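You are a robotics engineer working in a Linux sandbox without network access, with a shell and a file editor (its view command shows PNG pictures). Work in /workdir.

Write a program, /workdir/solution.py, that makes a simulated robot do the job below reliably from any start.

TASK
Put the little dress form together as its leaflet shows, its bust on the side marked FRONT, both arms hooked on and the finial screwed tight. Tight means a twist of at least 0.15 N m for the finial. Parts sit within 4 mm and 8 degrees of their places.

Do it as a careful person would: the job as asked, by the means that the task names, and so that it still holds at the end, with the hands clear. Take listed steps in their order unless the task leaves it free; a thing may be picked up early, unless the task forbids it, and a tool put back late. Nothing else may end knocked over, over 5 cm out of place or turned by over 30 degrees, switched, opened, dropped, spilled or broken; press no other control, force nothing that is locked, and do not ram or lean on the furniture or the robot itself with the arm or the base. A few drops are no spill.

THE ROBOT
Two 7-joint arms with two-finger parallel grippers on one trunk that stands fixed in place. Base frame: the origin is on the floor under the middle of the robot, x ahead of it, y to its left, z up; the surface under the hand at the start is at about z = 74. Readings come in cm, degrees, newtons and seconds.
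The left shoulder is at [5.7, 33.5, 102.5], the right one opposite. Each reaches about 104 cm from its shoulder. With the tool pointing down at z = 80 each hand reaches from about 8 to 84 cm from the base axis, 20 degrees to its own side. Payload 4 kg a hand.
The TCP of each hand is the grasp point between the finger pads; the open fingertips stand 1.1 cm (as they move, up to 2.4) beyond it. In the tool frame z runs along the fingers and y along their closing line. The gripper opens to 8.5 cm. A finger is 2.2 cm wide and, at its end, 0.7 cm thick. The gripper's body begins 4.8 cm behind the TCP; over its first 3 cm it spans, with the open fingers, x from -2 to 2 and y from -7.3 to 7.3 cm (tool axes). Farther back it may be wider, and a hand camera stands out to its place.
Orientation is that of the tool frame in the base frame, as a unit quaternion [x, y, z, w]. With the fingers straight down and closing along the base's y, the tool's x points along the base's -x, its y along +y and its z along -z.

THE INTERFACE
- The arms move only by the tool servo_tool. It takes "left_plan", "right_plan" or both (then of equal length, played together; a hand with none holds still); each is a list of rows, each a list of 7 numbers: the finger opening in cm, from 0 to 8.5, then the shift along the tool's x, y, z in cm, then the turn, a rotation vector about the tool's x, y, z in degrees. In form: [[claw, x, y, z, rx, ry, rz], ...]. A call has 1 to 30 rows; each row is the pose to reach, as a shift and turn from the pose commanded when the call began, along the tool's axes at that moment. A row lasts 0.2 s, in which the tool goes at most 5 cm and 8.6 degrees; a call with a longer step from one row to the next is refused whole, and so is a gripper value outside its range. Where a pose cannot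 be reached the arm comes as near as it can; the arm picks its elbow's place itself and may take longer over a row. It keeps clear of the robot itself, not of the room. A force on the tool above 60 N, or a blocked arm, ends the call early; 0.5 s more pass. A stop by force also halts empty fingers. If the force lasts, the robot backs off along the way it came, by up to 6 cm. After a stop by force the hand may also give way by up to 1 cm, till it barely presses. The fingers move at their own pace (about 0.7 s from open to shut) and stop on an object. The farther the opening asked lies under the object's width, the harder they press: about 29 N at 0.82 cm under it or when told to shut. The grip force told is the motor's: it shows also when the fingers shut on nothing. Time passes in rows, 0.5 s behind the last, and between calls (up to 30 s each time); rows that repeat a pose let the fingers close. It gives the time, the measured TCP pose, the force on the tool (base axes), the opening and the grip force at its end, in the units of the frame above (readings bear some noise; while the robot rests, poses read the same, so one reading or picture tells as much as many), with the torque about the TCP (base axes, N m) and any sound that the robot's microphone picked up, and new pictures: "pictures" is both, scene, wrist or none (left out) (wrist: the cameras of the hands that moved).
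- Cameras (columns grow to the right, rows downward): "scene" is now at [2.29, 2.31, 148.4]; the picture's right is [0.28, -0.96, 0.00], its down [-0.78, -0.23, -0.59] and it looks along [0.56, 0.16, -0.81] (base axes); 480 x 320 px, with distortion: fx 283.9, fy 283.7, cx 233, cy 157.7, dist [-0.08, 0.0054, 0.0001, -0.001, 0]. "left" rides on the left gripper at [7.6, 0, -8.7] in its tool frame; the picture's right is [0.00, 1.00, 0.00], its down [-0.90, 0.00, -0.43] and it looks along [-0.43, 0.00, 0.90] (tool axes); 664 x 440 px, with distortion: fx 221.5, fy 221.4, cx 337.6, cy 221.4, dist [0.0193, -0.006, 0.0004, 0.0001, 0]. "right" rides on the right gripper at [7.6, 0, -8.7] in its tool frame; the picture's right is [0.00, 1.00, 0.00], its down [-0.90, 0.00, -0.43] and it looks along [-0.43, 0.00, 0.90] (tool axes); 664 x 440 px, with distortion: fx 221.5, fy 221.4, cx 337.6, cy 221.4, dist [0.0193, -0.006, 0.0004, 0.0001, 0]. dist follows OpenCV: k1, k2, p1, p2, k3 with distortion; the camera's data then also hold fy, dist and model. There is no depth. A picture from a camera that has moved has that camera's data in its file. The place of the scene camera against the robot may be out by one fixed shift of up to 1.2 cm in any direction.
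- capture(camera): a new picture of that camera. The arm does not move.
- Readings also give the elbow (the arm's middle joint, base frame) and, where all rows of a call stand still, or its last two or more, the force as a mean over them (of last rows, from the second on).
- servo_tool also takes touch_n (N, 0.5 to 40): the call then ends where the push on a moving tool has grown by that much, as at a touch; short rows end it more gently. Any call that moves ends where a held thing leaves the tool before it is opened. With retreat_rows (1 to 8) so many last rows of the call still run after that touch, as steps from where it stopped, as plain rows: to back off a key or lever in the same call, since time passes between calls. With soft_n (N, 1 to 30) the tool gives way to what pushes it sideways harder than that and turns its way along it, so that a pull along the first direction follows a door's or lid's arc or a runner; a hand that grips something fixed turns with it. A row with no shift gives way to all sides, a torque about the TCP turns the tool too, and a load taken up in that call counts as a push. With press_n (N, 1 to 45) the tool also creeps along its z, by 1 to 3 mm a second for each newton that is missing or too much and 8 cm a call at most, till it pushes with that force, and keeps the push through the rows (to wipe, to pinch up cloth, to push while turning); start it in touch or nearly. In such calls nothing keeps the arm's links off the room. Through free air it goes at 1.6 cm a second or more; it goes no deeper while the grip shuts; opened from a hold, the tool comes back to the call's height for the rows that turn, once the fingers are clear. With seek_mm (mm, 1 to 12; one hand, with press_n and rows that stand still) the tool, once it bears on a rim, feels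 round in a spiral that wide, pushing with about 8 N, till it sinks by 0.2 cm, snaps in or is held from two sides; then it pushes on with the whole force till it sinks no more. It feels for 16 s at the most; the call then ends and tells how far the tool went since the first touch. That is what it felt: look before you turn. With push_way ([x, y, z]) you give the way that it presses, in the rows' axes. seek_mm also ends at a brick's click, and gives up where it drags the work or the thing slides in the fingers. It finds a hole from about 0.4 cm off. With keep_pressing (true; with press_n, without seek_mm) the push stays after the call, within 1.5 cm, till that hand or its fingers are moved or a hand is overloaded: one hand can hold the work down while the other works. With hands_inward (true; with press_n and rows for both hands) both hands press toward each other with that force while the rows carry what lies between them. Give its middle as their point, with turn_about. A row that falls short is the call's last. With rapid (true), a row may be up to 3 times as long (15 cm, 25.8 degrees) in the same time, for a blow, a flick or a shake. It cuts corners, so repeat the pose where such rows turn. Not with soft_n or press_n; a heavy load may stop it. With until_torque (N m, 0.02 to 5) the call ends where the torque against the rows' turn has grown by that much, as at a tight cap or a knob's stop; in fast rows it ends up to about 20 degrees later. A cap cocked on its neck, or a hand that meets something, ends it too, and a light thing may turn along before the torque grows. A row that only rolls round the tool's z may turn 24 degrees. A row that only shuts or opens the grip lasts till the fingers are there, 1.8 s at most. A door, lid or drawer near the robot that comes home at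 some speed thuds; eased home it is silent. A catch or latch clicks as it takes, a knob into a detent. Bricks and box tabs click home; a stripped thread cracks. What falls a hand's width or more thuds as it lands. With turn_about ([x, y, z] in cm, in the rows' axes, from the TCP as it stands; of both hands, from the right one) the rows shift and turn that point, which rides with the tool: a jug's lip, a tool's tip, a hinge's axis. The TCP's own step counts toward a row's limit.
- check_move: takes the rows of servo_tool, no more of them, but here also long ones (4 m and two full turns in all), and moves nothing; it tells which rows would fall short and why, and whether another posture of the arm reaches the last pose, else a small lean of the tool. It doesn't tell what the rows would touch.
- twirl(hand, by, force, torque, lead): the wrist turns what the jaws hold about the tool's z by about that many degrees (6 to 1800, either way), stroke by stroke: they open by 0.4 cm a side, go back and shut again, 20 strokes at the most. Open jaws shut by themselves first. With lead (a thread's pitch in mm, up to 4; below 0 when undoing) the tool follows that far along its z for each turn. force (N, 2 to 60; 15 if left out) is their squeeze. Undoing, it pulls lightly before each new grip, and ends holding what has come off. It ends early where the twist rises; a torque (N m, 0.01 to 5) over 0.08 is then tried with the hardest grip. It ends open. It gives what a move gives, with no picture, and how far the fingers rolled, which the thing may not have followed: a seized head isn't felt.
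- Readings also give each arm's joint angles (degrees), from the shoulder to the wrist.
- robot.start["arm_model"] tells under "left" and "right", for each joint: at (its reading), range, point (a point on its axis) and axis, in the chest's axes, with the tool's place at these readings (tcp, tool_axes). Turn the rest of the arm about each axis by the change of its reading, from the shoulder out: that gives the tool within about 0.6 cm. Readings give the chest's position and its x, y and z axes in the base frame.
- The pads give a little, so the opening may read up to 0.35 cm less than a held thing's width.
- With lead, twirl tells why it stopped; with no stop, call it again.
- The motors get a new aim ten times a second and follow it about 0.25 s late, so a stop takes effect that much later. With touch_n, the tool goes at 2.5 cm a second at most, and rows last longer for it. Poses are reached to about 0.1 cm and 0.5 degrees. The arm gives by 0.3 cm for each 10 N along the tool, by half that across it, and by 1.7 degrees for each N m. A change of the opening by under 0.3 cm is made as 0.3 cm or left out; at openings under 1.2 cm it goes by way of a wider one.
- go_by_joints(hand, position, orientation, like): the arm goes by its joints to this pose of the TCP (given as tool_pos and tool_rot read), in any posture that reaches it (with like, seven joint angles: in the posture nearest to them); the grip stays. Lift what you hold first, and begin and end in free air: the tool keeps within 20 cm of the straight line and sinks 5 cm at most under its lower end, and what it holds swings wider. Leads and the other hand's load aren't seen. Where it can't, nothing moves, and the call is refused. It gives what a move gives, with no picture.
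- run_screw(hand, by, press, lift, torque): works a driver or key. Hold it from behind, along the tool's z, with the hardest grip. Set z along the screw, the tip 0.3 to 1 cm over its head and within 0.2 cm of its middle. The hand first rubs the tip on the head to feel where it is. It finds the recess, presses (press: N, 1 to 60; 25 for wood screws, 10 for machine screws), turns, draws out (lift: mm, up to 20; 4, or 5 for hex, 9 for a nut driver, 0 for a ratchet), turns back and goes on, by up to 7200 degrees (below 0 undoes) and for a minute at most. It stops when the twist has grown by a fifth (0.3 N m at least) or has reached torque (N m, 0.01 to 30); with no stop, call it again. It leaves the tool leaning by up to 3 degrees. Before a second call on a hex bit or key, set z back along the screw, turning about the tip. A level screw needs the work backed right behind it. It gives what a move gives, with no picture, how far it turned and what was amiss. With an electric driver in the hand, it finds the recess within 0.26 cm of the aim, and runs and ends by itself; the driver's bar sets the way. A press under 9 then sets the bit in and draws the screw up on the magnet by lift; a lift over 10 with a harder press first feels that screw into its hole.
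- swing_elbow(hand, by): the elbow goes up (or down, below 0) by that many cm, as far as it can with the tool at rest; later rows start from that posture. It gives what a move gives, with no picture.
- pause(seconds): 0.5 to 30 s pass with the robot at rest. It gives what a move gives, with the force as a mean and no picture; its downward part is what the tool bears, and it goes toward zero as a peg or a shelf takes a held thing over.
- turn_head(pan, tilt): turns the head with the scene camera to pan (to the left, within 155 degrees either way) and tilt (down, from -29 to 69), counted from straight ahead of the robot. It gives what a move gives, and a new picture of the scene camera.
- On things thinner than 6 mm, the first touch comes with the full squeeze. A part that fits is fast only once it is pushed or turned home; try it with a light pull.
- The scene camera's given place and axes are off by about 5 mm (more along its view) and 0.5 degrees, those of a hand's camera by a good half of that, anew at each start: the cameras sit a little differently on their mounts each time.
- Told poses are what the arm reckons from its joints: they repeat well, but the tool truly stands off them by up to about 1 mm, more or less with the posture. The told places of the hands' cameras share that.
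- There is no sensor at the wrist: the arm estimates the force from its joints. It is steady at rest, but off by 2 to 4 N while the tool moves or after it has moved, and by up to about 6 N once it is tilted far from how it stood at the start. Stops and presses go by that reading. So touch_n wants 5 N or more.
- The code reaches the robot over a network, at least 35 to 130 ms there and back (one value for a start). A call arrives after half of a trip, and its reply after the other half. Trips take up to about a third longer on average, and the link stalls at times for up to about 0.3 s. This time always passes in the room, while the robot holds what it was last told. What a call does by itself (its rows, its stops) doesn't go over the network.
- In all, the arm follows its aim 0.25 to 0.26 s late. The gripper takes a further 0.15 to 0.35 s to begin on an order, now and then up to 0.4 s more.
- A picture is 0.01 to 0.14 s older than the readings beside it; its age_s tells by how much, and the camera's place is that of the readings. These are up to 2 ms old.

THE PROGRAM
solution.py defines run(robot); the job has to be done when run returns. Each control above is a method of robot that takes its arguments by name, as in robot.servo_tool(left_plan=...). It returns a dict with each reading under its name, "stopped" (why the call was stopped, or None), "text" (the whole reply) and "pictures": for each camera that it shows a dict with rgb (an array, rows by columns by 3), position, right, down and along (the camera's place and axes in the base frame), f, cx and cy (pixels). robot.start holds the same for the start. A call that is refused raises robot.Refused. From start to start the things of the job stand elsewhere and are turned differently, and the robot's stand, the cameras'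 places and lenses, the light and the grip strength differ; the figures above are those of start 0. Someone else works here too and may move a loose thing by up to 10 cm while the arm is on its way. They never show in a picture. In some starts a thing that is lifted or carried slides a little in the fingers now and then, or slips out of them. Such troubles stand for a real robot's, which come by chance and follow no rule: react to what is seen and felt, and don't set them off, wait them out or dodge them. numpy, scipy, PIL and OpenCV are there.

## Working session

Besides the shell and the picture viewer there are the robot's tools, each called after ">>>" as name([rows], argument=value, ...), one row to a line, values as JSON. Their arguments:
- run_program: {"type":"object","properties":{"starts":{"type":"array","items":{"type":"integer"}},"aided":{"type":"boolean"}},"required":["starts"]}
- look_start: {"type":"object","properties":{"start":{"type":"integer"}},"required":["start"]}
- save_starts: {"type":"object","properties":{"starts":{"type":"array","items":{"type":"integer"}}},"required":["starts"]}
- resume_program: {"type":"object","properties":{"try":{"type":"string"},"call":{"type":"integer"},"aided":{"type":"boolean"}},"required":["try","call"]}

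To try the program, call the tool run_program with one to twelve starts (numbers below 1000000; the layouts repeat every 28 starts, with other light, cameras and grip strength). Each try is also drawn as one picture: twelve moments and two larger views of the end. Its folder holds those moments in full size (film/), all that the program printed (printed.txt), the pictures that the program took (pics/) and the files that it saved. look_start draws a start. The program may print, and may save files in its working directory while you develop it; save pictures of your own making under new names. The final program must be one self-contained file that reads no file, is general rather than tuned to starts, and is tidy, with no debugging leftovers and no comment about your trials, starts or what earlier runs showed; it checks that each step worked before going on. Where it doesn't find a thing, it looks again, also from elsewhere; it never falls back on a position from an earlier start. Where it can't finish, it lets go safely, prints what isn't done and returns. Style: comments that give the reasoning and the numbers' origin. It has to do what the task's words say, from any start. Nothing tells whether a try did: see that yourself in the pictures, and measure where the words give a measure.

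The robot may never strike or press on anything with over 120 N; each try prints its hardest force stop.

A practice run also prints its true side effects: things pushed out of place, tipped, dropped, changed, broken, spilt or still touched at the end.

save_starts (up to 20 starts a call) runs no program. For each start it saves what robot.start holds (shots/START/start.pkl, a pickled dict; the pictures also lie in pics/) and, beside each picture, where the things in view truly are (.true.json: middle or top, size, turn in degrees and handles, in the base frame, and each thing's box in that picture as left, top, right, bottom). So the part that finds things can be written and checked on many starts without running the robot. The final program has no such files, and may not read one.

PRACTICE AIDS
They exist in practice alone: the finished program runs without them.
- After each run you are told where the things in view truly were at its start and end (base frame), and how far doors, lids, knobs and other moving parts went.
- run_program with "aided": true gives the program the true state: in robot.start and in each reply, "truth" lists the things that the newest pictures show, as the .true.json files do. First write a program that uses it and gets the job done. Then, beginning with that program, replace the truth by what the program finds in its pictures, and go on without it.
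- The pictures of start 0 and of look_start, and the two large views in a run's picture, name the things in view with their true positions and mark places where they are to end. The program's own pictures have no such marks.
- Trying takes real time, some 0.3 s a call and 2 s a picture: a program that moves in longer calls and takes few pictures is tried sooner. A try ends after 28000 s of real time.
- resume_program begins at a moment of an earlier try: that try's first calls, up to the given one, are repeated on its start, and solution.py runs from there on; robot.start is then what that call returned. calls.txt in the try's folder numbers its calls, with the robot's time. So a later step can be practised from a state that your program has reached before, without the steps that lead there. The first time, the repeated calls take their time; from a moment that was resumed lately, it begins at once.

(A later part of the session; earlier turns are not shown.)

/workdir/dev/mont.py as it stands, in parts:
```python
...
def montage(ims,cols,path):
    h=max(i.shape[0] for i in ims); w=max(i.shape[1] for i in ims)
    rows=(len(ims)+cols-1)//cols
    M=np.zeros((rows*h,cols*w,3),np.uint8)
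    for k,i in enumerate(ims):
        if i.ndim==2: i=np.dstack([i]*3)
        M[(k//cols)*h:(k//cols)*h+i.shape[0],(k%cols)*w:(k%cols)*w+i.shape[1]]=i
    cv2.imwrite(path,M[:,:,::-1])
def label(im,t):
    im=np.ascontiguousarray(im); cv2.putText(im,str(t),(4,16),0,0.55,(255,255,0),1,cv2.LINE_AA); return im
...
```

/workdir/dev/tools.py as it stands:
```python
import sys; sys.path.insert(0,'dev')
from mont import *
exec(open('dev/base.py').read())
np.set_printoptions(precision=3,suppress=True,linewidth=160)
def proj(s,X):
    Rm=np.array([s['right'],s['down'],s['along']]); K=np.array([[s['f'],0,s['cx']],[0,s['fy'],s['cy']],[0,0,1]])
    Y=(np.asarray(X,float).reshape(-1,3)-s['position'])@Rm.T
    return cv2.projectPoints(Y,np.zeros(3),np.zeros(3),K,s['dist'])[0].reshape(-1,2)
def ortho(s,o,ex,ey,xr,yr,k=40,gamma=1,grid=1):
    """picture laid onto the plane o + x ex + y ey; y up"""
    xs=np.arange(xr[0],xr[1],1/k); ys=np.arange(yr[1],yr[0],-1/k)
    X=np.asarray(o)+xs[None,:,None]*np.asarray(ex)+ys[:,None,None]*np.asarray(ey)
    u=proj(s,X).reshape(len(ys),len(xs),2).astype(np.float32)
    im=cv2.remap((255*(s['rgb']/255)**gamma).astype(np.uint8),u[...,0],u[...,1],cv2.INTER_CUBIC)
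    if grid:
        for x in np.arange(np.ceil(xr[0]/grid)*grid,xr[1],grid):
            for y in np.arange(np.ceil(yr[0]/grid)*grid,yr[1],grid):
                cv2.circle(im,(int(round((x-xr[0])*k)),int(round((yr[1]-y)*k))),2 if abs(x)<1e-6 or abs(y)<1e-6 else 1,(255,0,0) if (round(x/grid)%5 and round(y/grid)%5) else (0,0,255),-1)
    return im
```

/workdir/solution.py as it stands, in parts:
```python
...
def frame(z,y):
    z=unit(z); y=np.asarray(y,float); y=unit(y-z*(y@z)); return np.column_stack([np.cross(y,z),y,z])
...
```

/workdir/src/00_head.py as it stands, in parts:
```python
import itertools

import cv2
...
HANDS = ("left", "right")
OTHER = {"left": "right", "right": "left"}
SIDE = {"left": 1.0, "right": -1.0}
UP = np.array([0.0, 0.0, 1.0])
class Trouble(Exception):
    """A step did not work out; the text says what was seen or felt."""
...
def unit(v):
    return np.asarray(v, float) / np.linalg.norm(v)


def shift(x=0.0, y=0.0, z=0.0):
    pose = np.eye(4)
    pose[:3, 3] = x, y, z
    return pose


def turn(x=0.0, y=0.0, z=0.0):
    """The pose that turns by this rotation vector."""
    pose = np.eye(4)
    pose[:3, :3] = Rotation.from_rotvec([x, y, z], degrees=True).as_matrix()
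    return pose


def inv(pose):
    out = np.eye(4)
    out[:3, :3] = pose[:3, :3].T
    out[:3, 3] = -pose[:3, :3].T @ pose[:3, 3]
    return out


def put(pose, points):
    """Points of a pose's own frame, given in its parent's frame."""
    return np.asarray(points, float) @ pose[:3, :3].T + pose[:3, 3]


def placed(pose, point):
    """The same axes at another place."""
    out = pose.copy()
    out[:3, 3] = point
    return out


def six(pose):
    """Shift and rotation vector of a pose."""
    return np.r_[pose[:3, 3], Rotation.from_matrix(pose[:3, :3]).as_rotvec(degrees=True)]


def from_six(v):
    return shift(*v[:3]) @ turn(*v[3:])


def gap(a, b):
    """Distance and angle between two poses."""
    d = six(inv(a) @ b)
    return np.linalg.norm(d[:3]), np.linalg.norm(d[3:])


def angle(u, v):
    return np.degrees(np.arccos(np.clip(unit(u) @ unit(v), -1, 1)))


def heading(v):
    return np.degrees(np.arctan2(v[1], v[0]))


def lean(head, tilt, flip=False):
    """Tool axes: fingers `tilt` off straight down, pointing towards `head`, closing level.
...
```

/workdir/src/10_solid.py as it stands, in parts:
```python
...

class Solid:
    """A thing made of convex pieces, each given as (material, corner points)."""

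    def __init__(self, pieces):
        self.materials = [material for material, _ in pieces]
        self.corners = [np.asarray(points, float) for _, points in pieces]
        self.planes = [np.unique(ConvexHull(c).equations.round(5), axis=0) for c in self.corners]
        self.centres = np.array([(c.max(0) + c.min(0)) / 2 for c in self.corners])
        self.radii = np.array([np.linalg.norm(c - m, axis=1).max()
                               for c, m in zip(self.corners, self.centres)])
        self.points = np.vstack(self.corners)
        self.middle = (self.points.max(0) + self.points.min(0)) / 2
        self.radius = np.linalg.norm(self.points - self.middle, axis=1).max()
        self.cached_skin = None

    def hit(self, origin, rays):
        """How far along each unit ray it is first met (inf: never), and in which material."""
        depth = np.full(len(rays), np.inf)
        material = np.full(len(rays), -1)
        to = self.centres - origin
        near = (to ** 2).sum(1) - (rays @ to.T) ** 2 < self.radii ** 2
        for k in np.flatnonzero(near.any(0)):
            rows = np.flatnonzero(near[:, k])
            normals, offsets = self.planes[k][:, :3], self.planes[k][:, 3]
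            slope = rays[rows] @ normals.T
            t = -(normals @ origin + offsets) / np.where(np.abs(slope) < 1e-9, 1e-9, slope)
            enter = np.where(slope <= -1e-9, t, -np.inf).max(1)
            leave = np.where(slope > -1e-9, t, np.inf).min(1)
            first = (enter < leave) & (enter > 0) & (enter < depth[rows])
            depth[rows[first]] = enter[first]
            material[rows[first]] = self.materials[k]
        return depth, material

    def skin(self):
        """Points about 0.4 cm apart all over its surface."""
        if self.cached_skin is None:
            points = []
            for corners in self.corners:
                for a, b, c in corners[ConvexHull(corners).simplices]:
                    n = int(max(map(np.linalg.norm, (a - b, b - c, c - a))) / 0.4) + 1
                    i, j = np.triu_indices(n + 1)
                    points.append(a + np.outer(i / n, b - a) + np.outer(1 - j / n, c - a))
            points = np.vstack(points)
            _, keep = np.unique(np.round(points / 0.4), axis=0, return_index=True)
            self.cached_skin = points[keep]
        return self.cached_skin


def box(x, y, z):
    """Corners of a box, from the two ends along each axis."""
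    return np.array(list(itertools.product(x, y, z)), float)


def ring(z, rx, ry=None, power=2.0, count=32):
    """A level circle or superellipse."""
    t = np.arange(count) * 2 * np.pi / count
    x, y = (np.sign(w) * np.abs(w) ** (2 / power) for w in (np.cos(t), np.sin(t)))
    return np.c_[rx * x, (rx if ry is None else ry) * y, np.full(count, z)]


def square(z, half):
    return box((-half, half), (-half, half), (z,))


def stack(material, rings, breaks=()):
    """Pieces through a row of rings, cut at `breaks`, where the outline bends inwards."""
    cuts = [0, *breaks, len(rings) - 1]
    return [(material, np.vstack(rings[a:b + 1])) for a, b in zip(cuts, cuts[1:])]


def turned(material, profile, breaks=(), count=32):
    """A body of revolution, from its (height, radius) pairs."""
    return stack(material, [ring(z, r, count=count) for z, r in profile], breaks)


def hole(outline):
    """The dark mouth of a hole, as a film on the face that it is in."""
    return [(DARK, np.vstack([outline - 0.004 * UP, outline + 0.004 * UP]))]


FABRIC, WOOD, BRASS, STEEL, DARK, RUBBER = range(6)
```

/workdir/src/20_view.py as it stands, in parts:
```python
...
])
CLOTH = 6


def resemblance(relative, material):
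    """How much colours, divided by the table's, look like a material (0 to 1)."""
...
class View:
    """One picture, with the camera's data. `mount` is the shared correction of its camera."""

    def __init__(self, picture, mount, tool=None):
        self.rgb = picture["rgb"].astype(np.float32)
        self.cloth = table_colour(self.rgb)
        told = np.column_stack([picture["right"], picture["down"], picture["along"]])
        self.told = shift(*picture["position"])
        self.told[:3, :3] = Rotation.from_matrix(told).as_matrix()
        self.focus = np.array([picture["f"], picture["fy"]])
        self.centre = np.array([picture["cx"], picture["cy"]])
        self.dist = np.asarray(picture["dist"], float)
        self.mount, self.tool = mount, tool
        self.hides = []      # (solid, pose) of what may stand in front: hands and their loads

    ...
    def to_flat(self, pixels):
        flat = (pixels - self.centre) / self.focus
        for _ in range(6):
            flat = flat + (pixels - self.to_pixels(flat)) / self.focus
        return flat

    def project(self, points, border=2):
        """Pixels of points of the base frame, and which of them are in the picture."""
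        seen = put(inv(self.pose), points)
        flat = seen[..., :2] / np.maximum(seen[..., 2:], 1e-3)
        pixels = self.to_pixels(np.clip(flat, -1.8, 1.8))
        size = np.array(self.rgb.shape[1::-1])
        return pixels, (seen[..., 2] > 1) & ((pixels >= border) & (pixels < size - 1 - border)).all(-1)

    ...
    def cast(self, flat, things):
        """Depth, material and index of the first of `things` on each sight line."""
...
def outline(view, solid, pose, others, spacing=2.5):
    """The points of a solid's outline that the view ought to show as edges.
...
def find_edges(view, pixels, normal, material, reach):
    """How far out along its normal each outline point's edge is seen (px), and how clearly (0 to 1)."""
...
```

View /workdir/pics/a.png

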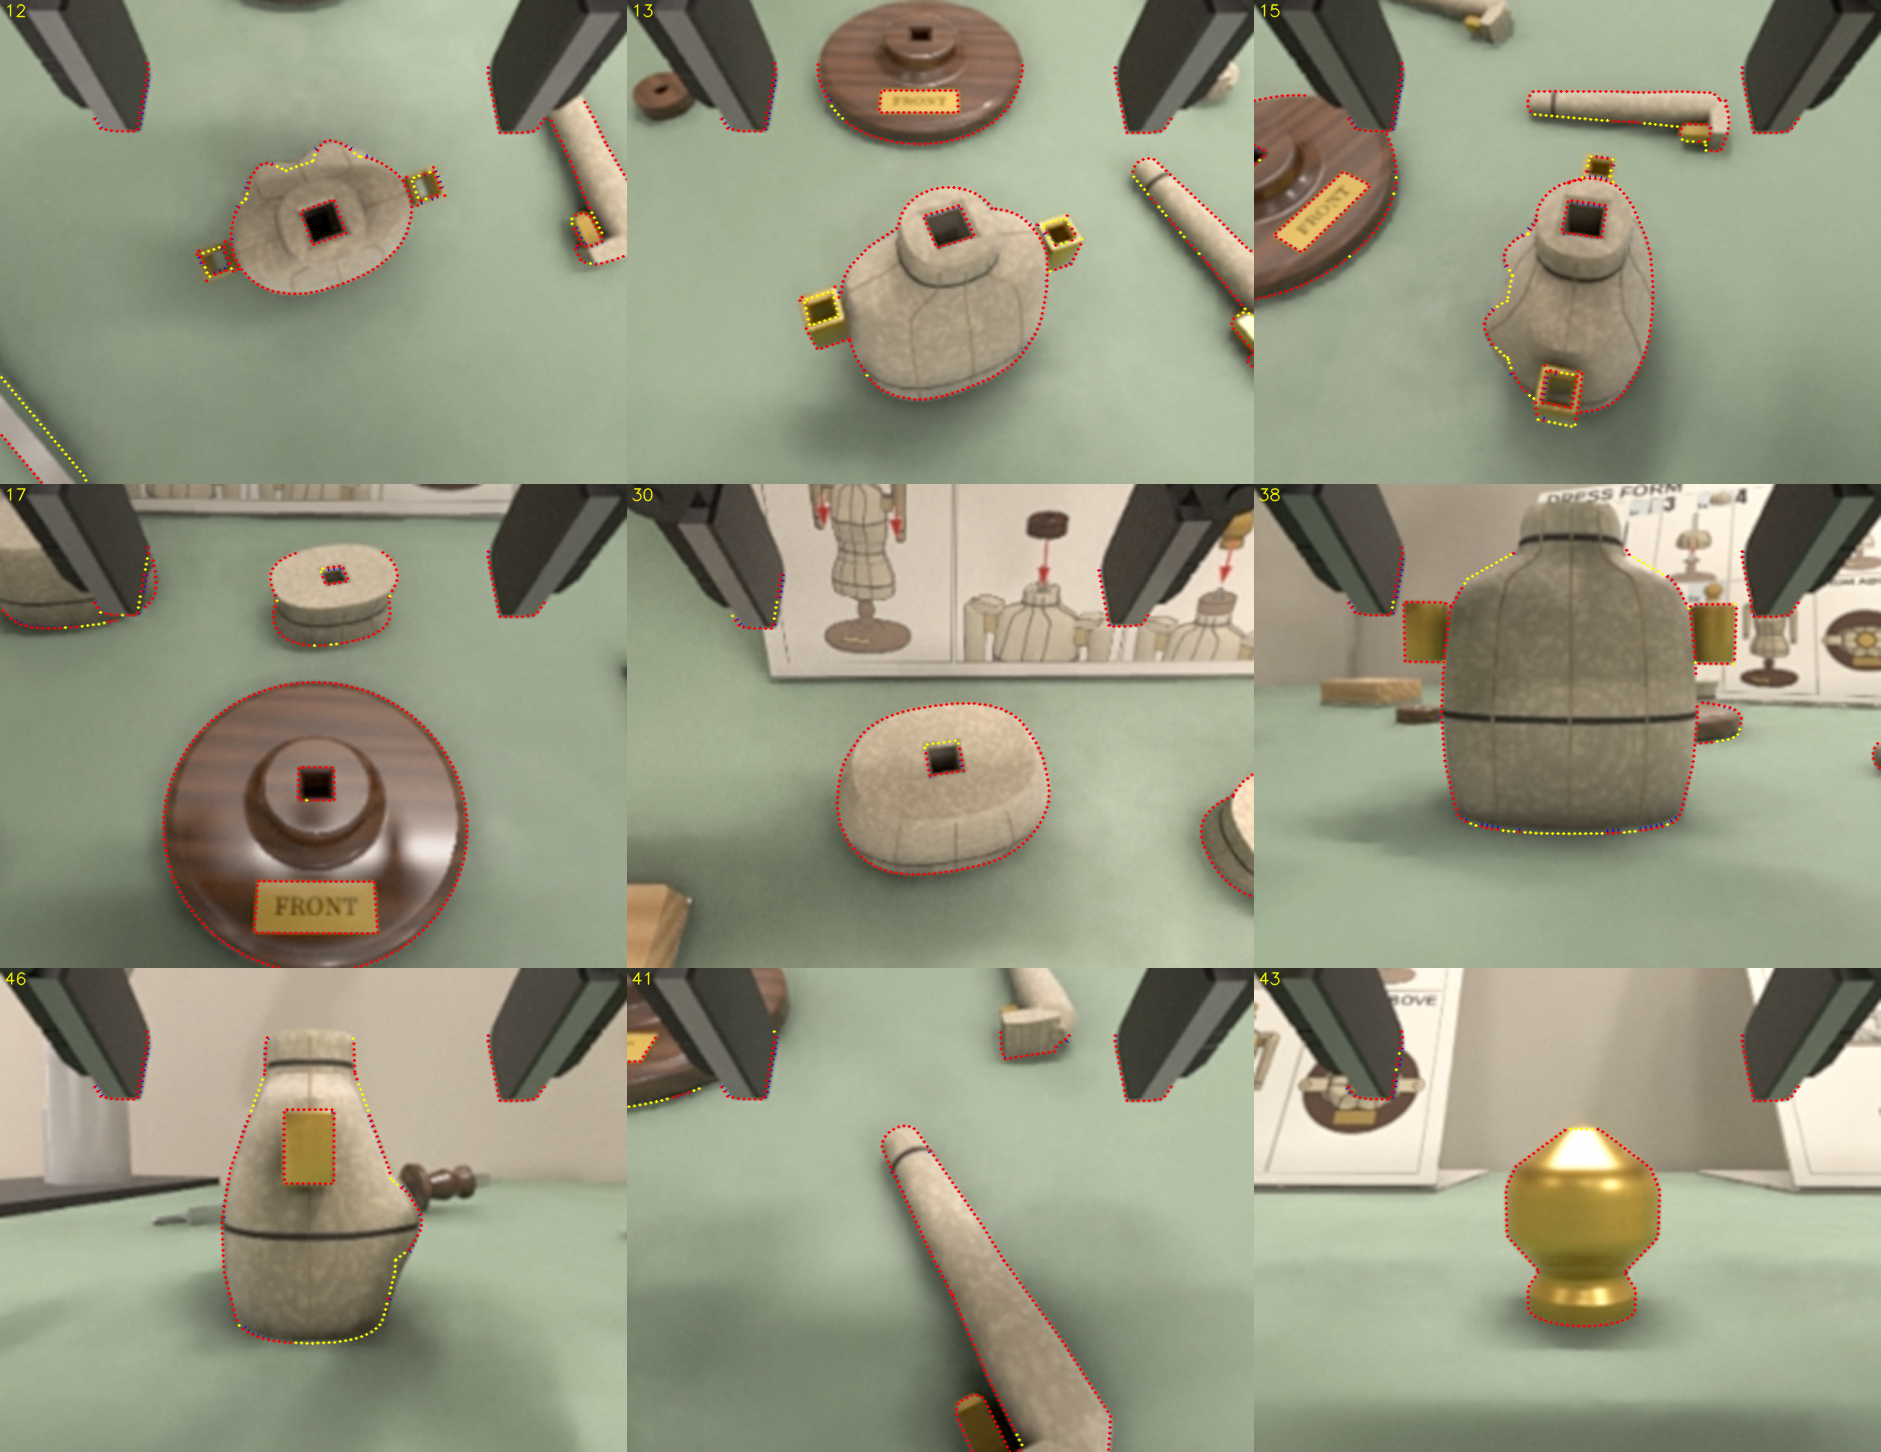

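```bash
cd /workdir; python3 - <<'E'
exec(open('dev/tools.py').read())
ims=[]
for s in (2,3,4,15):
    st=pickle.load(open(f'shots/{s}/start.pkl','rb'))
    ims.append(label(ortho(st['pictures']['scene'],[0,0,74],[0,-1,0],[1,0,0],(-90,100),(0,130),4,0.7,10),s))
montage(ims,2,'pics/a.png')
E
```

```text
(no output)
```

View /workdir/pics/a.png

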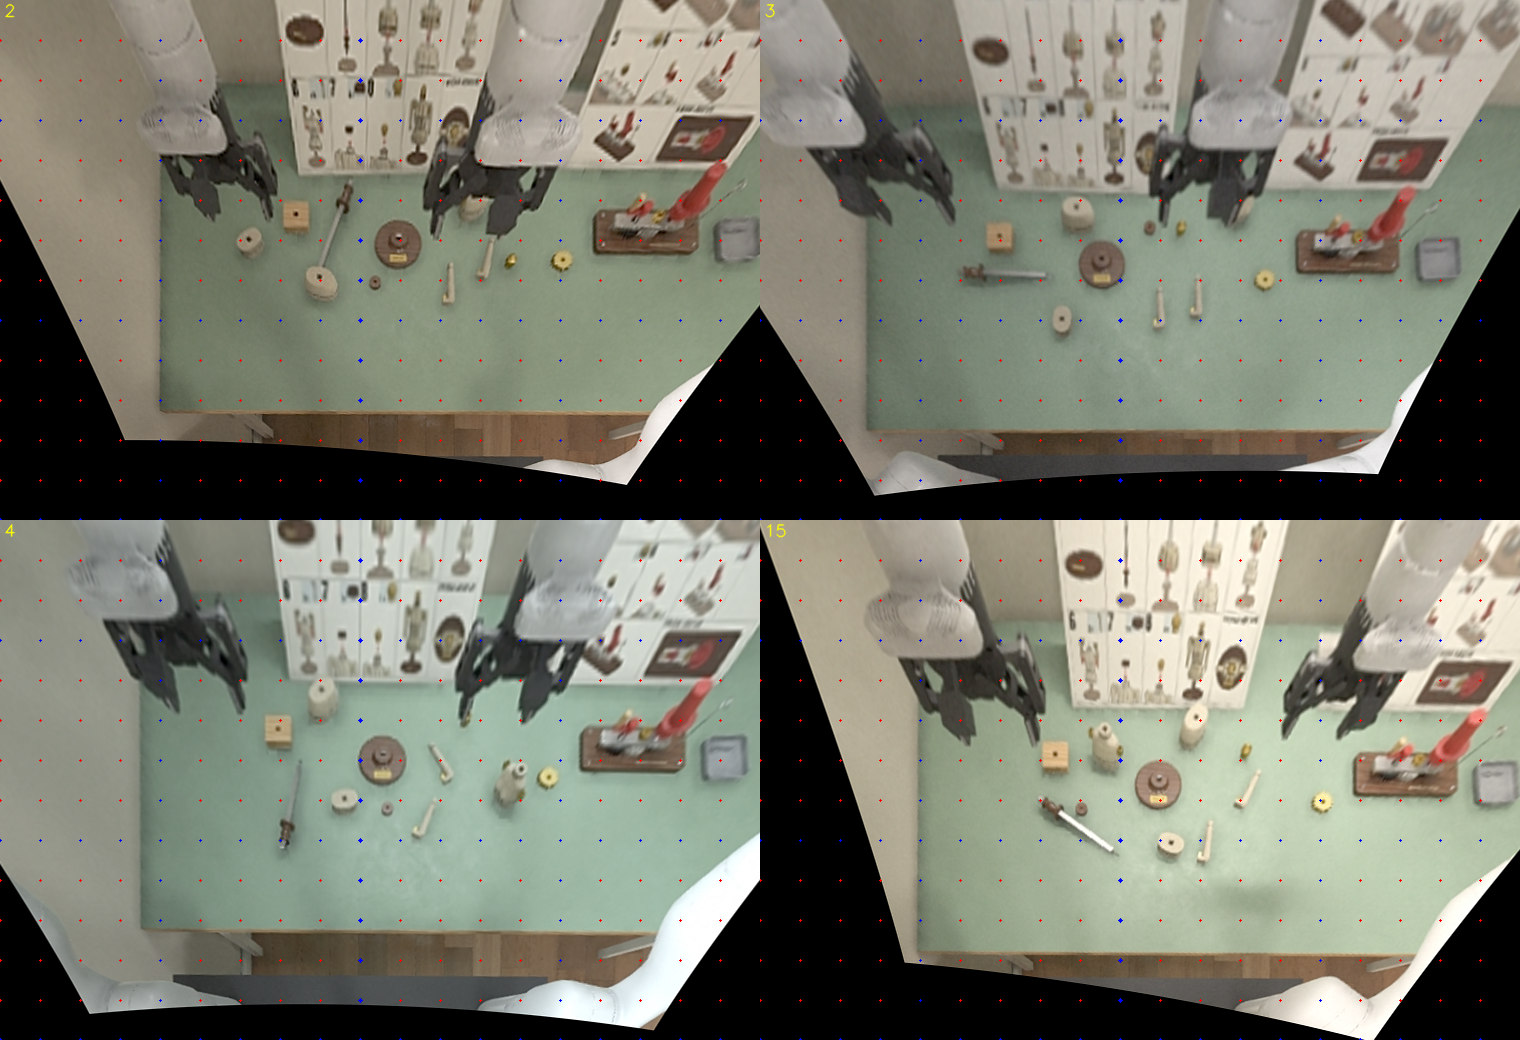

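```bash
cd /workdir; python3 - <<'E'
s=open('src/00_head.py').read()
s=s.replace("import itertools\n","import functools\nimport itertools\nfrom collections import namedtuple\n")
open('src/00_head.py','w').write(s)
s=open('src/10_solid.py').read()
a=s.index('    def __init__(self, pieces):'); b=s.index('    def hit(')
s=s[:a]+'''    def __init__(self, pieces):
        self.pieces = [(material, np.asarray(points, float)) for material, points in pieces]
        self.materials, self.corners = zip(*self.pieces)
        self.planes = [np.unique(ConvexHull(c).equations.round(5), axis=0) for c in self.corners]
        self.centres = np.array([(c.max(0) + c.min(0)) / 2 for c in self.corners])
        self.radii = np.array([np.linalg.norm(c - m, axis=1).max()
                               for c, m in zip(self.corners, self.centres)])
        self.points = np.vstack(self.corners)
        self.middle = (self.points.max(0) + self.points.min(0)) / 2
        self.radius = np.linalg.norm(self.points - self.middle, axis=1).max()

    def distance(self, points, far=5.0, material=None):
        """A lower bound of each point's distance from it (below 0: inside), `far` at the most."""
        out = np.full(len(points), far)
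        rows = np.flatnonzero(((points - self.middle) ** 2).sum(1) < (self.radius + far) ** 2)
        points = points[rows]
        for k, planes in enumerate(self.planes):
            near = ((points - self.centres[k]) ** 2).sum(1) < (self.radii[k] + far) ** 2
            if near.any() and material in (None, self.materials[k]):
                d = (points[near] @ planes[:, :3].T + planes[:, 3]).max(1)
                out[rows[near]] = np.minimum(out[rows[near]], d)
        return out

'''+s[b:]
a=s.index('    def skin(self):'); b=s.index('def box(')
s=s[:a]+'''    @functools.cached_property
    def skin(self):
        """Points all over its surface: 0.4 cm apart on a part, 0.8 cm on anything larger."""
        pitch, points = 0.4 if self.radius < 12.5 else 0.8, []
        for corners in self.corners:
            for a, b, c in corners[ConvexHull(corners).simplices]:
                n = int(max(map(np.linalg.norm, (a - b, b - c, c - a))) / pitch) + 1
                i, j = np.triu_indices(n + 1)
                points.append(a + np.outer(i / n, b - a) + np.outer(1 - j / n, c - a))
        points = np.vstack(points)
        return points[np.unique(np.round(points / pitch), axis=0, return_index=True)[1]]


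'''+s[b:]
s=s.replace('''FABRIC, WOOD, BRASS, STEEL, DARK, RUBBER = range(6)
''','')
s=s.replace('''class Solid:''','''FABRIC, WOOD, BRASS, STEEL, DARK, RUBBER, CLOTH = range(7)


class Solid:''').rstrip()+'\n\n\n'
open('src/10_solid.py','w').write(s)
s=open('src/20_view.py').read().replace("CLOTH = 6\n","")
open('src/20_view.py','w').write(s)
E
cat > src/12_hand.py <<'E'
# ---------------------------------------------------------------- the hand

PAD = 1.1       # half a finger's width
OPEN = 8.5


def fingertip(opening):
    """How far the tips stand beyond the TCP: they swing on 5.7 cm links, from 1.1 (open) to 2.4."""
    return 2.42 - 5.5 * (1 - np.sqrt(1 - ((opening / 2 - 0.48) / 5.715) ** 2))


def pads(opening):
    tip, half = fingertip(opening), opening / 2
    return [(RUBBER, np.vstack([box((-PAD, PAD), (s * half, s * (half + 0.7)), (tip - 3.75, tip - 0.3)),
                                box((-0.95, 0.95), (s * half, s * (half + 0.5)), (tip,))])) for s in (-1, 1)]


@functools.lru_cache(maxsize=None)
def hand_shape(opening, with_pads=True, with_camera=True):
    """The hand in its tool frame, as measured in side views taken by the other hand."""
    tip, half = fingertip(opening), opening / 2
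    pieces = [box((-2, 2), (-2, 2), (-4.8,)), box((-2, 2), (-4.1, 4.1), (-8, -10))]
    pieces = [np.vstack(pieces), box((-5.2, -3), (-1.8, 1.8), (-11.8, -8.2)),
              np.vstack([ring(-9.9, 3.8, count=12), ring(-22, 3.9, count=12)])]
    if with_camera:
        pieces += [np.vstack([box((6.3, 9.5), (-1.5, 1.5), (-9.2, -10.6)), box((7, 8.6), (-1.5, 1.5), (-8.2, -11.4)),
                              box((3.5,), (-0.6, 0.6), (-12.3,))]), box((3.5, 7.6), (-4.7, 4.7), (-16.5, -12.8))]
    for s in (-1, 1):
        backing = box((-0.95, 0.95), (s * (half + 0.6), s * (half + 1.25)), (tip - 3.75, tip - 0.6))
        joint = box((-1.75, 1.75), (s * (half + 0.15), s * (half + 1.5)), (tip - 5.0, tip - 3.8))
        corner = box((-1.5, 1.5), (s * (half + 3.0),), (tip - 5.5, tip - 4.3))
        knuckle = box((-1.95, 1.95), (s * 0.7, s * 2.0), (-7.9,))
        elbow = box((-1.5, 1.5), (s * 3.5, s * 6.7), (-6.3 - 0.2 * opening, -7.0 - 0.25 * opening))
        pieces += [backing, np.vstack([joint, corner]), np.vstack([joint * (1.1, 1, 1), knuckle]),
                   np.vstack([corner, corner - (0, s * 1.2, 0), elbow])]
    return Solid([(RUBBER, p) for p in pieces] + (pads(opening) if with_pads else []))


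def hand_at(opening, **kinds):
    return hand_shape(round(float(np.clip(opening, 0, OPEN + 0.1)), 1), **kinds)


E
cat > src/14_kit.py <<'E'
# ---------------------------------------------------------------- the kit
# Sizes come from fitting these shapes to close-up pictures of the parts. Each part's frame stands
# as in the finished form: z up, x towards FRONT, the origin in the middle of its underside.

FOOT_TOP = 2.6
TENON, COLLAR, SHAFT, POLE_TOP = 1.85, 6.23, 21.4, 23.2     # heights on the pole
HIP_TOP, WAIST_TOP, BUST_TOP, CAP_TOP = 4.6, 2.6, 8.0, 1.0
SOCKET_Y, SOCKET_TOP = 3.88, 5.65                            # on the bust
PEG, LIMB_Y = 1.38, 1.51    # an arm's origin is the root of its peg; the limb hangs at +y


def section(rows, breaks=(), power=2.5):
    """A padded section from its (height, half depth, half width) rows, with the pole's hole."""
    rings = [ring(z, rx, ry, power if ry > 2 else 2.0) for z, rx, ry in rows]
    return stack(FABRIC, rings, breaks) + hole(square(rows[-1][0], 0.58))


def bust_pieces():
    pieces = section([(0, 2.22, 3.13), (1.35, 2.5, 3.4), (2.65, 2.57, 3.48), (4.15, 2.31, 3.4), (5.45, 1.79, 3.25),
                      (6.25, 1.49, 2.79), (6.95, 1.35, 1.58), (7.25, 1.3, 1.38), (BUST_TOP, 1.3, 1.33)], [6])
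    for s in (-1, 1):
        aside = np.array([0, s * SOCKET_Y, 0])
        pieces += [(BRASS, box((-0.54, 0.54), (-0.54, 0.54), (4.05, SOCKET_TOP)) + aside)]
        pieces += hole(square(SOCKET_TOP, 0.4) + aside)
        breast = [ring(0, 1.45 * r, r, count=12)[:, ::-1] + (x, s * 1.35, 2.7)
                  for x, r in ((1.8, 1.45), (2.75, 0.75), (3.08, 0.25))]
        pieces += stack(FABRIC, breast)
    return pieces


def arm_pieces():
    limb = [(-9.42, 0.3), (-9.17, 0.58), (-7, 0.66), (-5, 0.76), (-3.8, 0.77), (-1.5, 0.89), (0.15, 0.9), (0.87, 0.3)]
    shoulder = np.vstack([box((-0.78, 0.78), (-0.49, LIMB_Y), (0, 0.74)), box((-0.4, 0.4), (0.4, 0.8), (0.92,))])
    return (stack(FABRIC, [ring(z, r, count=20) + (0, LIMB_Y, 0) for z, r in limb], [4]) + [(FABRIC, shoulder)]
            + stack(BRASS, [square(-PEG, 0.18), square(0.18 - PEG, 0.31), square(0, 0.31)]))


SHAPES = {
    "foot": Solid(turned(WOOD, [(0, 5.66), (0.2, 5.72), (0.96, 5.78), (1.33, 5.4)], count=48)
                  + turned(WOOD, [(1.33, 2.3), (1.6, 1.9), (FOOT_TOP, 1.85)], [1]) + hole(square(FOOT_TOP, 0.64))
                  + [(BRASS, box((3.08, 4.7), (-2, 2), (1.33, 1.36)))]),       # the FRONT plate
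    "pole": Solid(stack(STEEL, [square(0, 0.35), square(0.15, 0.49), square(TENON, 0.49)])
                  + turned(WOOD, [(TENON, 1.2), (2.25, 1.2), (2.63, 0.79), (3.67, 1.11), (5.01, 0.79),
                                  (5.62, 1.74), (COLLAR, 1.74)], [2, 4], 24)
                  + stack(STEEL, [square(COLLAR, 0.49), square(SHAFT - 0.2, 0.49), square(SHAFT, 0.3)])
                  + turned(STEEL, [(SHAFT, 0.24), (POLE_TOP - 0.2, 0.24), (POLE_TOP, 0.1)], count=12)),
    "hip": Solid(section([(0, 2.55, 3.89), (1, 2.64, 4.06), (2, 2.63, 4.08), (3.3, 2.49, 3.76),
                          (HIP_TOP, 2.18, 3.17)])),
    "waist": Solid(section([(0, 2.18, 3.13), (1.3, 2.01, 2.87), (WAIST_TOP, 2.18, 3.13)], [1], 2.42)),
    "bust": Solid(bust_pieces()),
    "arm": Solid(arm_pieces()),
    "cap": Solid(turned(WOOD, [(0, 1.41), (CAP_TOP, 1.41)]) + hole(ring(CAP_TOP, 0.35, count=16))),
    "finial": Solid(turned(BRASS, [(0, 0.88), (0.3, 0.88), (0.6, 0.68), (1.22, 1.23), (1.93, 1.23), (2.3, 1.08),
                                   (2.9, 0.27)], [2])),
}

# The turn about its own z after which a part looks the same (0: any turn).
SYMMETRY = {"foot": 360, "pole": 90, "hip": 180, "waist": 180, "bust": 360, "arm": 360, "cap": 0, "finial": 0}

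# The ways in which a part rests on the table, each as the direction in its frame that points down.
STANDING = (0, 0, -1)
RESTS = {"pole": [(1, 0, 0.085)], "arm": [(1, -0.115, -0.034), (-1, -0.115, -0.034)]}


def resting(kind, down):
    """The pose of a part that rests that way up on the plane z = 0, its middle over the origin."""
    pose = np.eye(4)
    pose[:3, :3] = Rotation.align_vectors([-UP], [unit(down)])[0].as_matrix()
    x, y, _ = put(pose, SHAPES[kind].middle)
    return shift(-x, -y, -put(pose, SHAPES[kind].points)[:, 2].min()) @ pose


# A grasp: the tool's pose in the part's frame, the part's width there, how much it is disliked,
# and whether the part can be put in its place with it.
Grasp = namedtuple("Grasp", "tool width cost final")


def grasps(frame, width, behind, heads, styles):
    """Grasps from the +z side of `frame`, whose z axis runs through the places that are gripped.

    The pads' lowest corners come to its plane z = 0, `behind` short of that axis. Each style is
    (tilt, flip, cost, final). Grasps with which the hand would run into the part are left to the
    collision check.
    """
    return [Grasp(frame @ turn(z=head) @ shift(x=-(behind if tilt else PAD)) @ lean(0, tilt, flip)
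                  @ shift(x=PAD if flip else -PAD, z=-fingertip(width)), width, cost, final)
            for head in heads for tilt, flip, cost, final in styles]


def carrying(tilts):
    """Styles that only serve to move a part: the more upright the hand, the better."""
    return [(tilt, flip, tilt / 30, False) for tilt in tilts for flip in ((False, True) if tilt else (False,))]


ALL_ROUND = range(0, 360, 15)
# The pole must pass the box on the hand's back, which takes a tilt of 40 degrees or more, with
# the camera on the other side.
SLIDING = [(44, False, 0, True), (52, False, 1, True)]
GRASPS = {
    "pole": sum((grasps(turn(z=roll) @ shift(0.95, 0, z) @ turn(y=-90), 1.0, 0.3, [180],
                        [(45, True, 0.0 + extra, True), (35, True, 0.4 + extra, True), (22, True, 1.2 + extra, True)])
                 + grasps(turn(z=roll) @ shift(0.95, 0, z) @ turn(y=-90), 1.0, 0.6, [0, 180], carrying((0, 20, 40)))
                 for roll in (0, 90, 180, 270) for z, extra in ((11.5, 0), (13.5, 0.6), (9.5, 0.6))), []),
    "hip": grasps(shift(z=0.35), 5.3, 0.2, [90, -90], SLIDING) + grasps(shift(z=0.7), 5.3, 0.5, [90, -90], carrying((0, 20, 35))),
    "waist": grasps(shift(z=0.3), 4.4, -0.2, [90, -90], SLIDING) + grasps(shift(z=0.3), 4.4, 0.2, [90, -90], carrying((0, 20, 35))),
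    "bust": grasps(shift(z=7.05), 2.65, 0.5, range(0, 360, 15),
                   [(0, False, 0.3, True), (15, False, 0, True), (15, True, 0.3, True), (28, False, 0.3, True),
                    (28, True, 0.6, True), (40, False, 1.2, True)]),
    "arm": sum((grasps(turn(y=-90 * s) @ shift(s * z, LIMB_Y, -0.55), 1.55, 0.5, [0, 180], carrying((0, 20, 40)))
                for s in (1, -1) for z in (-5.0,)), [])
           + grasps(shift(0, LIMB_Y, -1.9), 1.8, 0.4, [-90], [(50, True, 0, True), (35, True, 0.2, True), (50, False, 0.5, True)]),
    "cap": grasps(shift(z=0.15), 2.8, 0.5, ALL_ROUND,
                  [(0, False, 0.2, True), (15, False, 0, True), (15, True, 0.2, True), (28, False, 0.5, True),
                   (28, True, 0.7, True)]),
    "finial": grasps(shift(z=0.6), 2.45, 0.7, ALL_ROUND,
                     [(0, False, 0, True), (15, False, 0.3, True), (15, True, 0.5, True), (28, False, 0.8, True),
                      (28, True, 1.0, True)]),
}


class Thing:
    """A part of the kit, and what is known of it."""

    def __init__(self, name, kind):
        self.name, self.kind, self.solid = name, kind, SHAPES[kind]
        self.pose = None        # in the base frame, when last seen; None while it is lost or held
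        self.fitted = False     # it is on the form

    @property
    def middle(self):
        return put(self.pose, self.solid.middle)


E
cat > src/22_fit.py <<'E'
# ---------------------------------------------------------------- fitting shapes to pictures

class Fit:
    """A solid whose pose is sought near `pose`.

    It may shift along and turn about the axes of the frame `about`, by `slack` (six standard
    deviations). `support` is then the share of its outline that was found where it belongs,
    `seen` the length of that outline in sample points.
    """

    def __init__(self, solid, pose, about, slack):
        self.solid, self.start, self.about, self.slack = solid, pose, about, np.asarray(slack, float)
        self.change = np.zeros(6)
        self.support, self.seen = 0.0, 0

    @property
    def pose(self):
        return self.about @ from_six(self.change) @ inv(self.about) @ self.start


EDGE_NOISE = 2.0    # px; far above the true scatter, since neighbouring points err together
MOUNT_SLACK = np.array([0.3, 0.3, 0.5, 0.35, 0.35, 0.35])   # how far off a hand's camera may be told


def edge_rows(view, solid, pose, others, reach):
    """Outline points in the base frame, their misses and weights, and the miss per cm of shift."""
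    found = outline(view, solid, pose, others)
    points, normal = put(pose, found[:, :3]), found[:, 3:5]
    if not len(points):
        return points, np.zeros(0), np.zeros(0), points
    miss, weight = find_edges(view, view.project(points)[0], normal, found[:, 5], reach)
    seen = put(inv(view.pose), points)
    slope = np.c_[normal, -(normal * seen[:, :2]).sum(1) / seen[:, 2]] * view.focus[0] / seen[:, 2:]
    return points, miss, weight, slope @ view.pose[:3, :3].T


def motion_columns(frame, points, slope):
    """The change of the misses with a shift along and a turn about the axes of `frame`."""
    slope = slope @ frame[:3, :3]
    return np.c_[slope, np.radians(np.cross(put(inv(frame), points), slope))]


def adjust(fits, views, reaches, others=(), mounts=()):
    """Moves the fits, and these cameras' mounts, till the outlines lie on the pictures' edges.

    One round for each of `reaches`, the distance in px within which edges are sought. For a
    mount the open finger pads count too: they tie the camera to the hand.
    """
    count = len(fits) + len(mounts)
    slack = np.concatenate([fit.slack for fit in fits] + [MOUNT_SLACK] * len(mounts))
    for reach in reaches:
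        blocks, misses, weights, owners = [], [], [], []
        for view in views:
            own = [len(fits) + k for k, mount in enumerate(mounts) if mount is view.mount]
            for k in range(-1 if own else 0, len(fits)):
                if k < 0:
                    hides, view.hides = view.hides, [(hand_at(view.opening, with_pads=False, with_camera=False), view.tool)]
                    points, miss, weight, slope = edge_rows(view, Solid(pads(view.opening)), view.tool, (), reach)
                    view.hides = hides
                else:
                    rest = [(f.solid, f.pose) for f in fits if f is not fits[k]]
                    points, miss, weight, slope = edge_rows(view, fits[k].solid, fits[k].pose, [*rest, *others], reach)
                block = np.zeros((len(miss), count, 6))
                if k >= 0:
                    block[:, k] = motion_columns(fits[k].about @ shift(*fits[k].change[:3]), points, slope)
                if own:
                    block[:, own[0]] = -motion_columns(view.pose, points, slope)
                blocks.append(block.reshape(len(miss), 6 * count))
                misses.append(miss), weights.append(weight), owners.append(np.full(len(miss), k))
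        slopes, miss, weight, owner = map(np.concatenate, (blocks, misses, weights, owners))
        now = np.concatenate([fit.change for fit in fits] + list(mounts))
        step = np.zeros(6 * count)
        for width in np.geomspace(reach, max(0.6, 0.22 * reach), 6):      # ever harder on stray edges
            w = weight / (1 + ((miss - slopes @ step) / width) ** 2) ** 2 / EDGE_NOISE ** 2
            step = np.linalg.solve(slopes.T @ (slopes * w[:, None]) + np.diag(slack ** -2),
                                   slopes.T @ (w * miss) - now / slack ** 2)
        good = (np.abs(miss - slopes @ step) < 1.0) & (weight > 0.25)
        for k, fit in enumerate(fits):
            fit.change += step[6 * k:6 * k + 6]
            fit.seen = int((owner == k).sum())
            fit.support = good[owner == k].sum() / (fit.seen + 3)
        for k, mount in enumerate(mounts, len(fits)):
            mount += step[6 * k:6 * k + 6]


def on_table(kind, pose, loose=1.0):
    """A fit for a part on the table. Long parts may lie rolled, or with an end on something."""
    solid = SHAPES[kind]
    middle = put(pose, solid.middle)
    spin = 12 * loose if SYMMETRY[kind] else 0.01
    if pose[2, 2] > 0.95:
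        return Fit(solid, pose, shift(*middle), [loose, loose, 0.05, 0.05, 0.05, spin])
    about = shift(*middle) @ turn(z=heading(pose[:3, 2]))
    return Fit(solid, pose, about, [loose, loose, 0.2, 0.5 if kind == "pole" else 3, 1.5, 12 * loose])


E
cat > src/24_survey.py <<'E'
# ---------------------------------------------------------------- finding things on the table

CELL = 0.4
GRID_X, GRID_Y = np.arange(26, 100, CELL), np.arange(-76, 72, CELL)
PART_LEVELS = (0.6, 1.5, 2.2, 3.8, 5.5, 7.4)        # heights over the table at which shapes are compared
LEVELS = (0.0, *PART_LEVELS, 10, 13, 16, 20)


class Hull:
    """What the views show of the space over the table, level by level.

    A place is empty if any view sees the table's colour through it. `full` is 1 elsewhere,
    `looks[material]` tells how much a place looks like that material in the views that see it.
    """

    def __init__(self, views, table):
        self.table = table
        x, y = np.meshgrid(GRID_X, GRID_Y, indexing="ij")
        self.places = np.stack([np.stack([x, y, np.full_like(x, table + h)], -1) for h in LEVELS])
        shape = self.places.shape[:3]
        self.full, self.count, looks = np.ones(shape), np.zeros(shape), np.zeros((4, *shape))
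        for view in views:
            relative = cv2.GaussianBlur(view.rgb, (0, 0), 0.8) / view.cloth
            layers = np.dstack([resemblance(relative, m) for m in (FABRIC, WOOD, BRASS, STEEL, CLOTH)])
            layers[..., 4] = cv2.erode(cv2.GaussianBlur(layers[..., 4], (0, 0), 0.7), np.ones((2, 2)))
            pixels, inside = view.project(self.places)
            column, row = np.round(pixels[inside]).astype(int).T
            inside[inside] = free = ~covered(view, view.hides, 4)[row, column]
            values = layers[row[free], column[free]]
            self.full[inside] = np.minimum(self.full[inside], 1 - values[:, 4])
            looks[:, inside] += values[:, :4].T
            self.count[inside] += 1
        self.looks = looks / np.maximum(self.count, 1)

    def near(self, solid, pose, margin):
        """The cells over which a solid lies, or comes within `margin` of."""
        mask = np.ones(self.full.shape[1:], bool)
        i, j = np.round((put(pose, solid.skin)[:, :2] - (GRID_X[0], GRID_Y[0])) / CELL).astype(int).T
        mask[i.clip(0, len(GRID_X) - 1), j.clip(0, len(GRID_Y) - 1)] = False
        return ndimage.distance_transform_edt(mask) * CELL <= margin

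    def matches(self, kind, allowed, taken):
        """The likeliest poses of a part, best first, with its middle over `allowed` cells.

        A pose scores for cells inside the shape that are full and of the right material, and
        loses for full cells just around it. Cells that are `taken` by other parts do neither.
        """
        solid, found = SHAPES[kind], []
        rows, columns = (np.flatnonzero(allowed.any(axis)) for axis in (1, 0))
        if not len(rows):
            return []
        half = int(solid.radius / CELL) + 5
        window = np.s_[max(0, rows[0] - half):rows[-1] + half, max(0, columns[0] - half):columns[-1] + half]
        span = np.arange(-half, half + 1) * CELL
        full = (self.full * (self.count > 0) * ~taken)[(slice(None), *window)].astype(np.float32)
        for down in RESTS.get(kind, [STANDING]):
            rest, pairs, inner, outer = resting(kind, down), [], 0, 0
            for level, h in enumerate(PART_LEVELS, 1):
                points = put(inv(rest), np.array(list(itertools.product(span, span, [h]))))
                distance = solid.distance(points).reshape(len(span), -1)
                if distance.min() > 0:
                    continue
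                for material in set(solid.materials) - {DARK}:
                    inside = solid.distance(points, material=material).reshape(distance.shape) <= 0.05
                    if inside.any():
                        pairs.append((full[level] * (0.3 + 0.7 * self.looks[material, level][window]), inside, True))
                        inner += inside.sum()
                around = (ndimage.distance_transform_edt(distance > 0.05) * CELL - 1.0) ** 2 < 0.25
                pairs.append((full[level], around, False))
                outer += around.sum()
            period = 360 if down != STANDING else SYMMETRY[kind] or 1
            for yaw in np.arange(0, period, 4 if kind == "pole" else 12):
                spin = cv2.getRotationMatrix2D((half, half), float(yaw), 1.0)
                score = sum(cv2.filter2D(image.astype(np.float32), -1,
                                         cv2.warpAffine(mask.astype(np.float32), spin, mask.shape), borderType=0)
                            / (inner if inside else -1.6 * outer) for image, mask, inside in pairs)
                score = np.where(allowed[window], score, -1)
                for _ in range(2):
                    i, j = np.unravel_index(score.argmax(), score.shape)
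                    place = self.places[0][window][i, j]
                    found.append((float(score[i, j]), shift(*place) @ turn(z=yaw) @ rest))
                    score[max(0, i - 6):i + 7, max(0, j - 6):j + 7] = -1
        best = []
        for score, pose in sorted(found, key=lambda f: -f[0]):
            if score > 0.15 and len(best) < 6 and all(
                    np.linalg.norm(put(pose, solid.middle) - put(p, solid.middle)) > 2 or gap(pose, p)[1] > 40
                    for _, p in best):
                best.append((score, pose))
        return best


def covered(view, things, margin):
    """The pixels that these solids cover, or come within `margin` px of."""
    mask = np.zeros(view.rgb.shape[:2], np.uint8)
    for solid, pose in things:
        for corners in solid.corners:
            seen = put(inv(view.pose) @ pose, corners)
            if (seen[:, 2] > 0.3).sum() > 2:
                flat = seen[:, :2] / np.maximum(seen[:, 2:], 0.3)
                pixels = flat * view.focus + view.centre        # the lens bends by less than the margin
                cv2.fillConvexPoly(mask, cv2.convexHull(np.round(pixels).astype(np.int32)), 1)
    return cv2.dilate(mask, np.ones((2 * margin + 1,) * 2, np.uint8)) > 0


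def best_views(views, point, count):
    """The views that show a place largest and clear of the hands."""
    def remoteness(view):
        pixel, inside = view.project(point[None], border=12)
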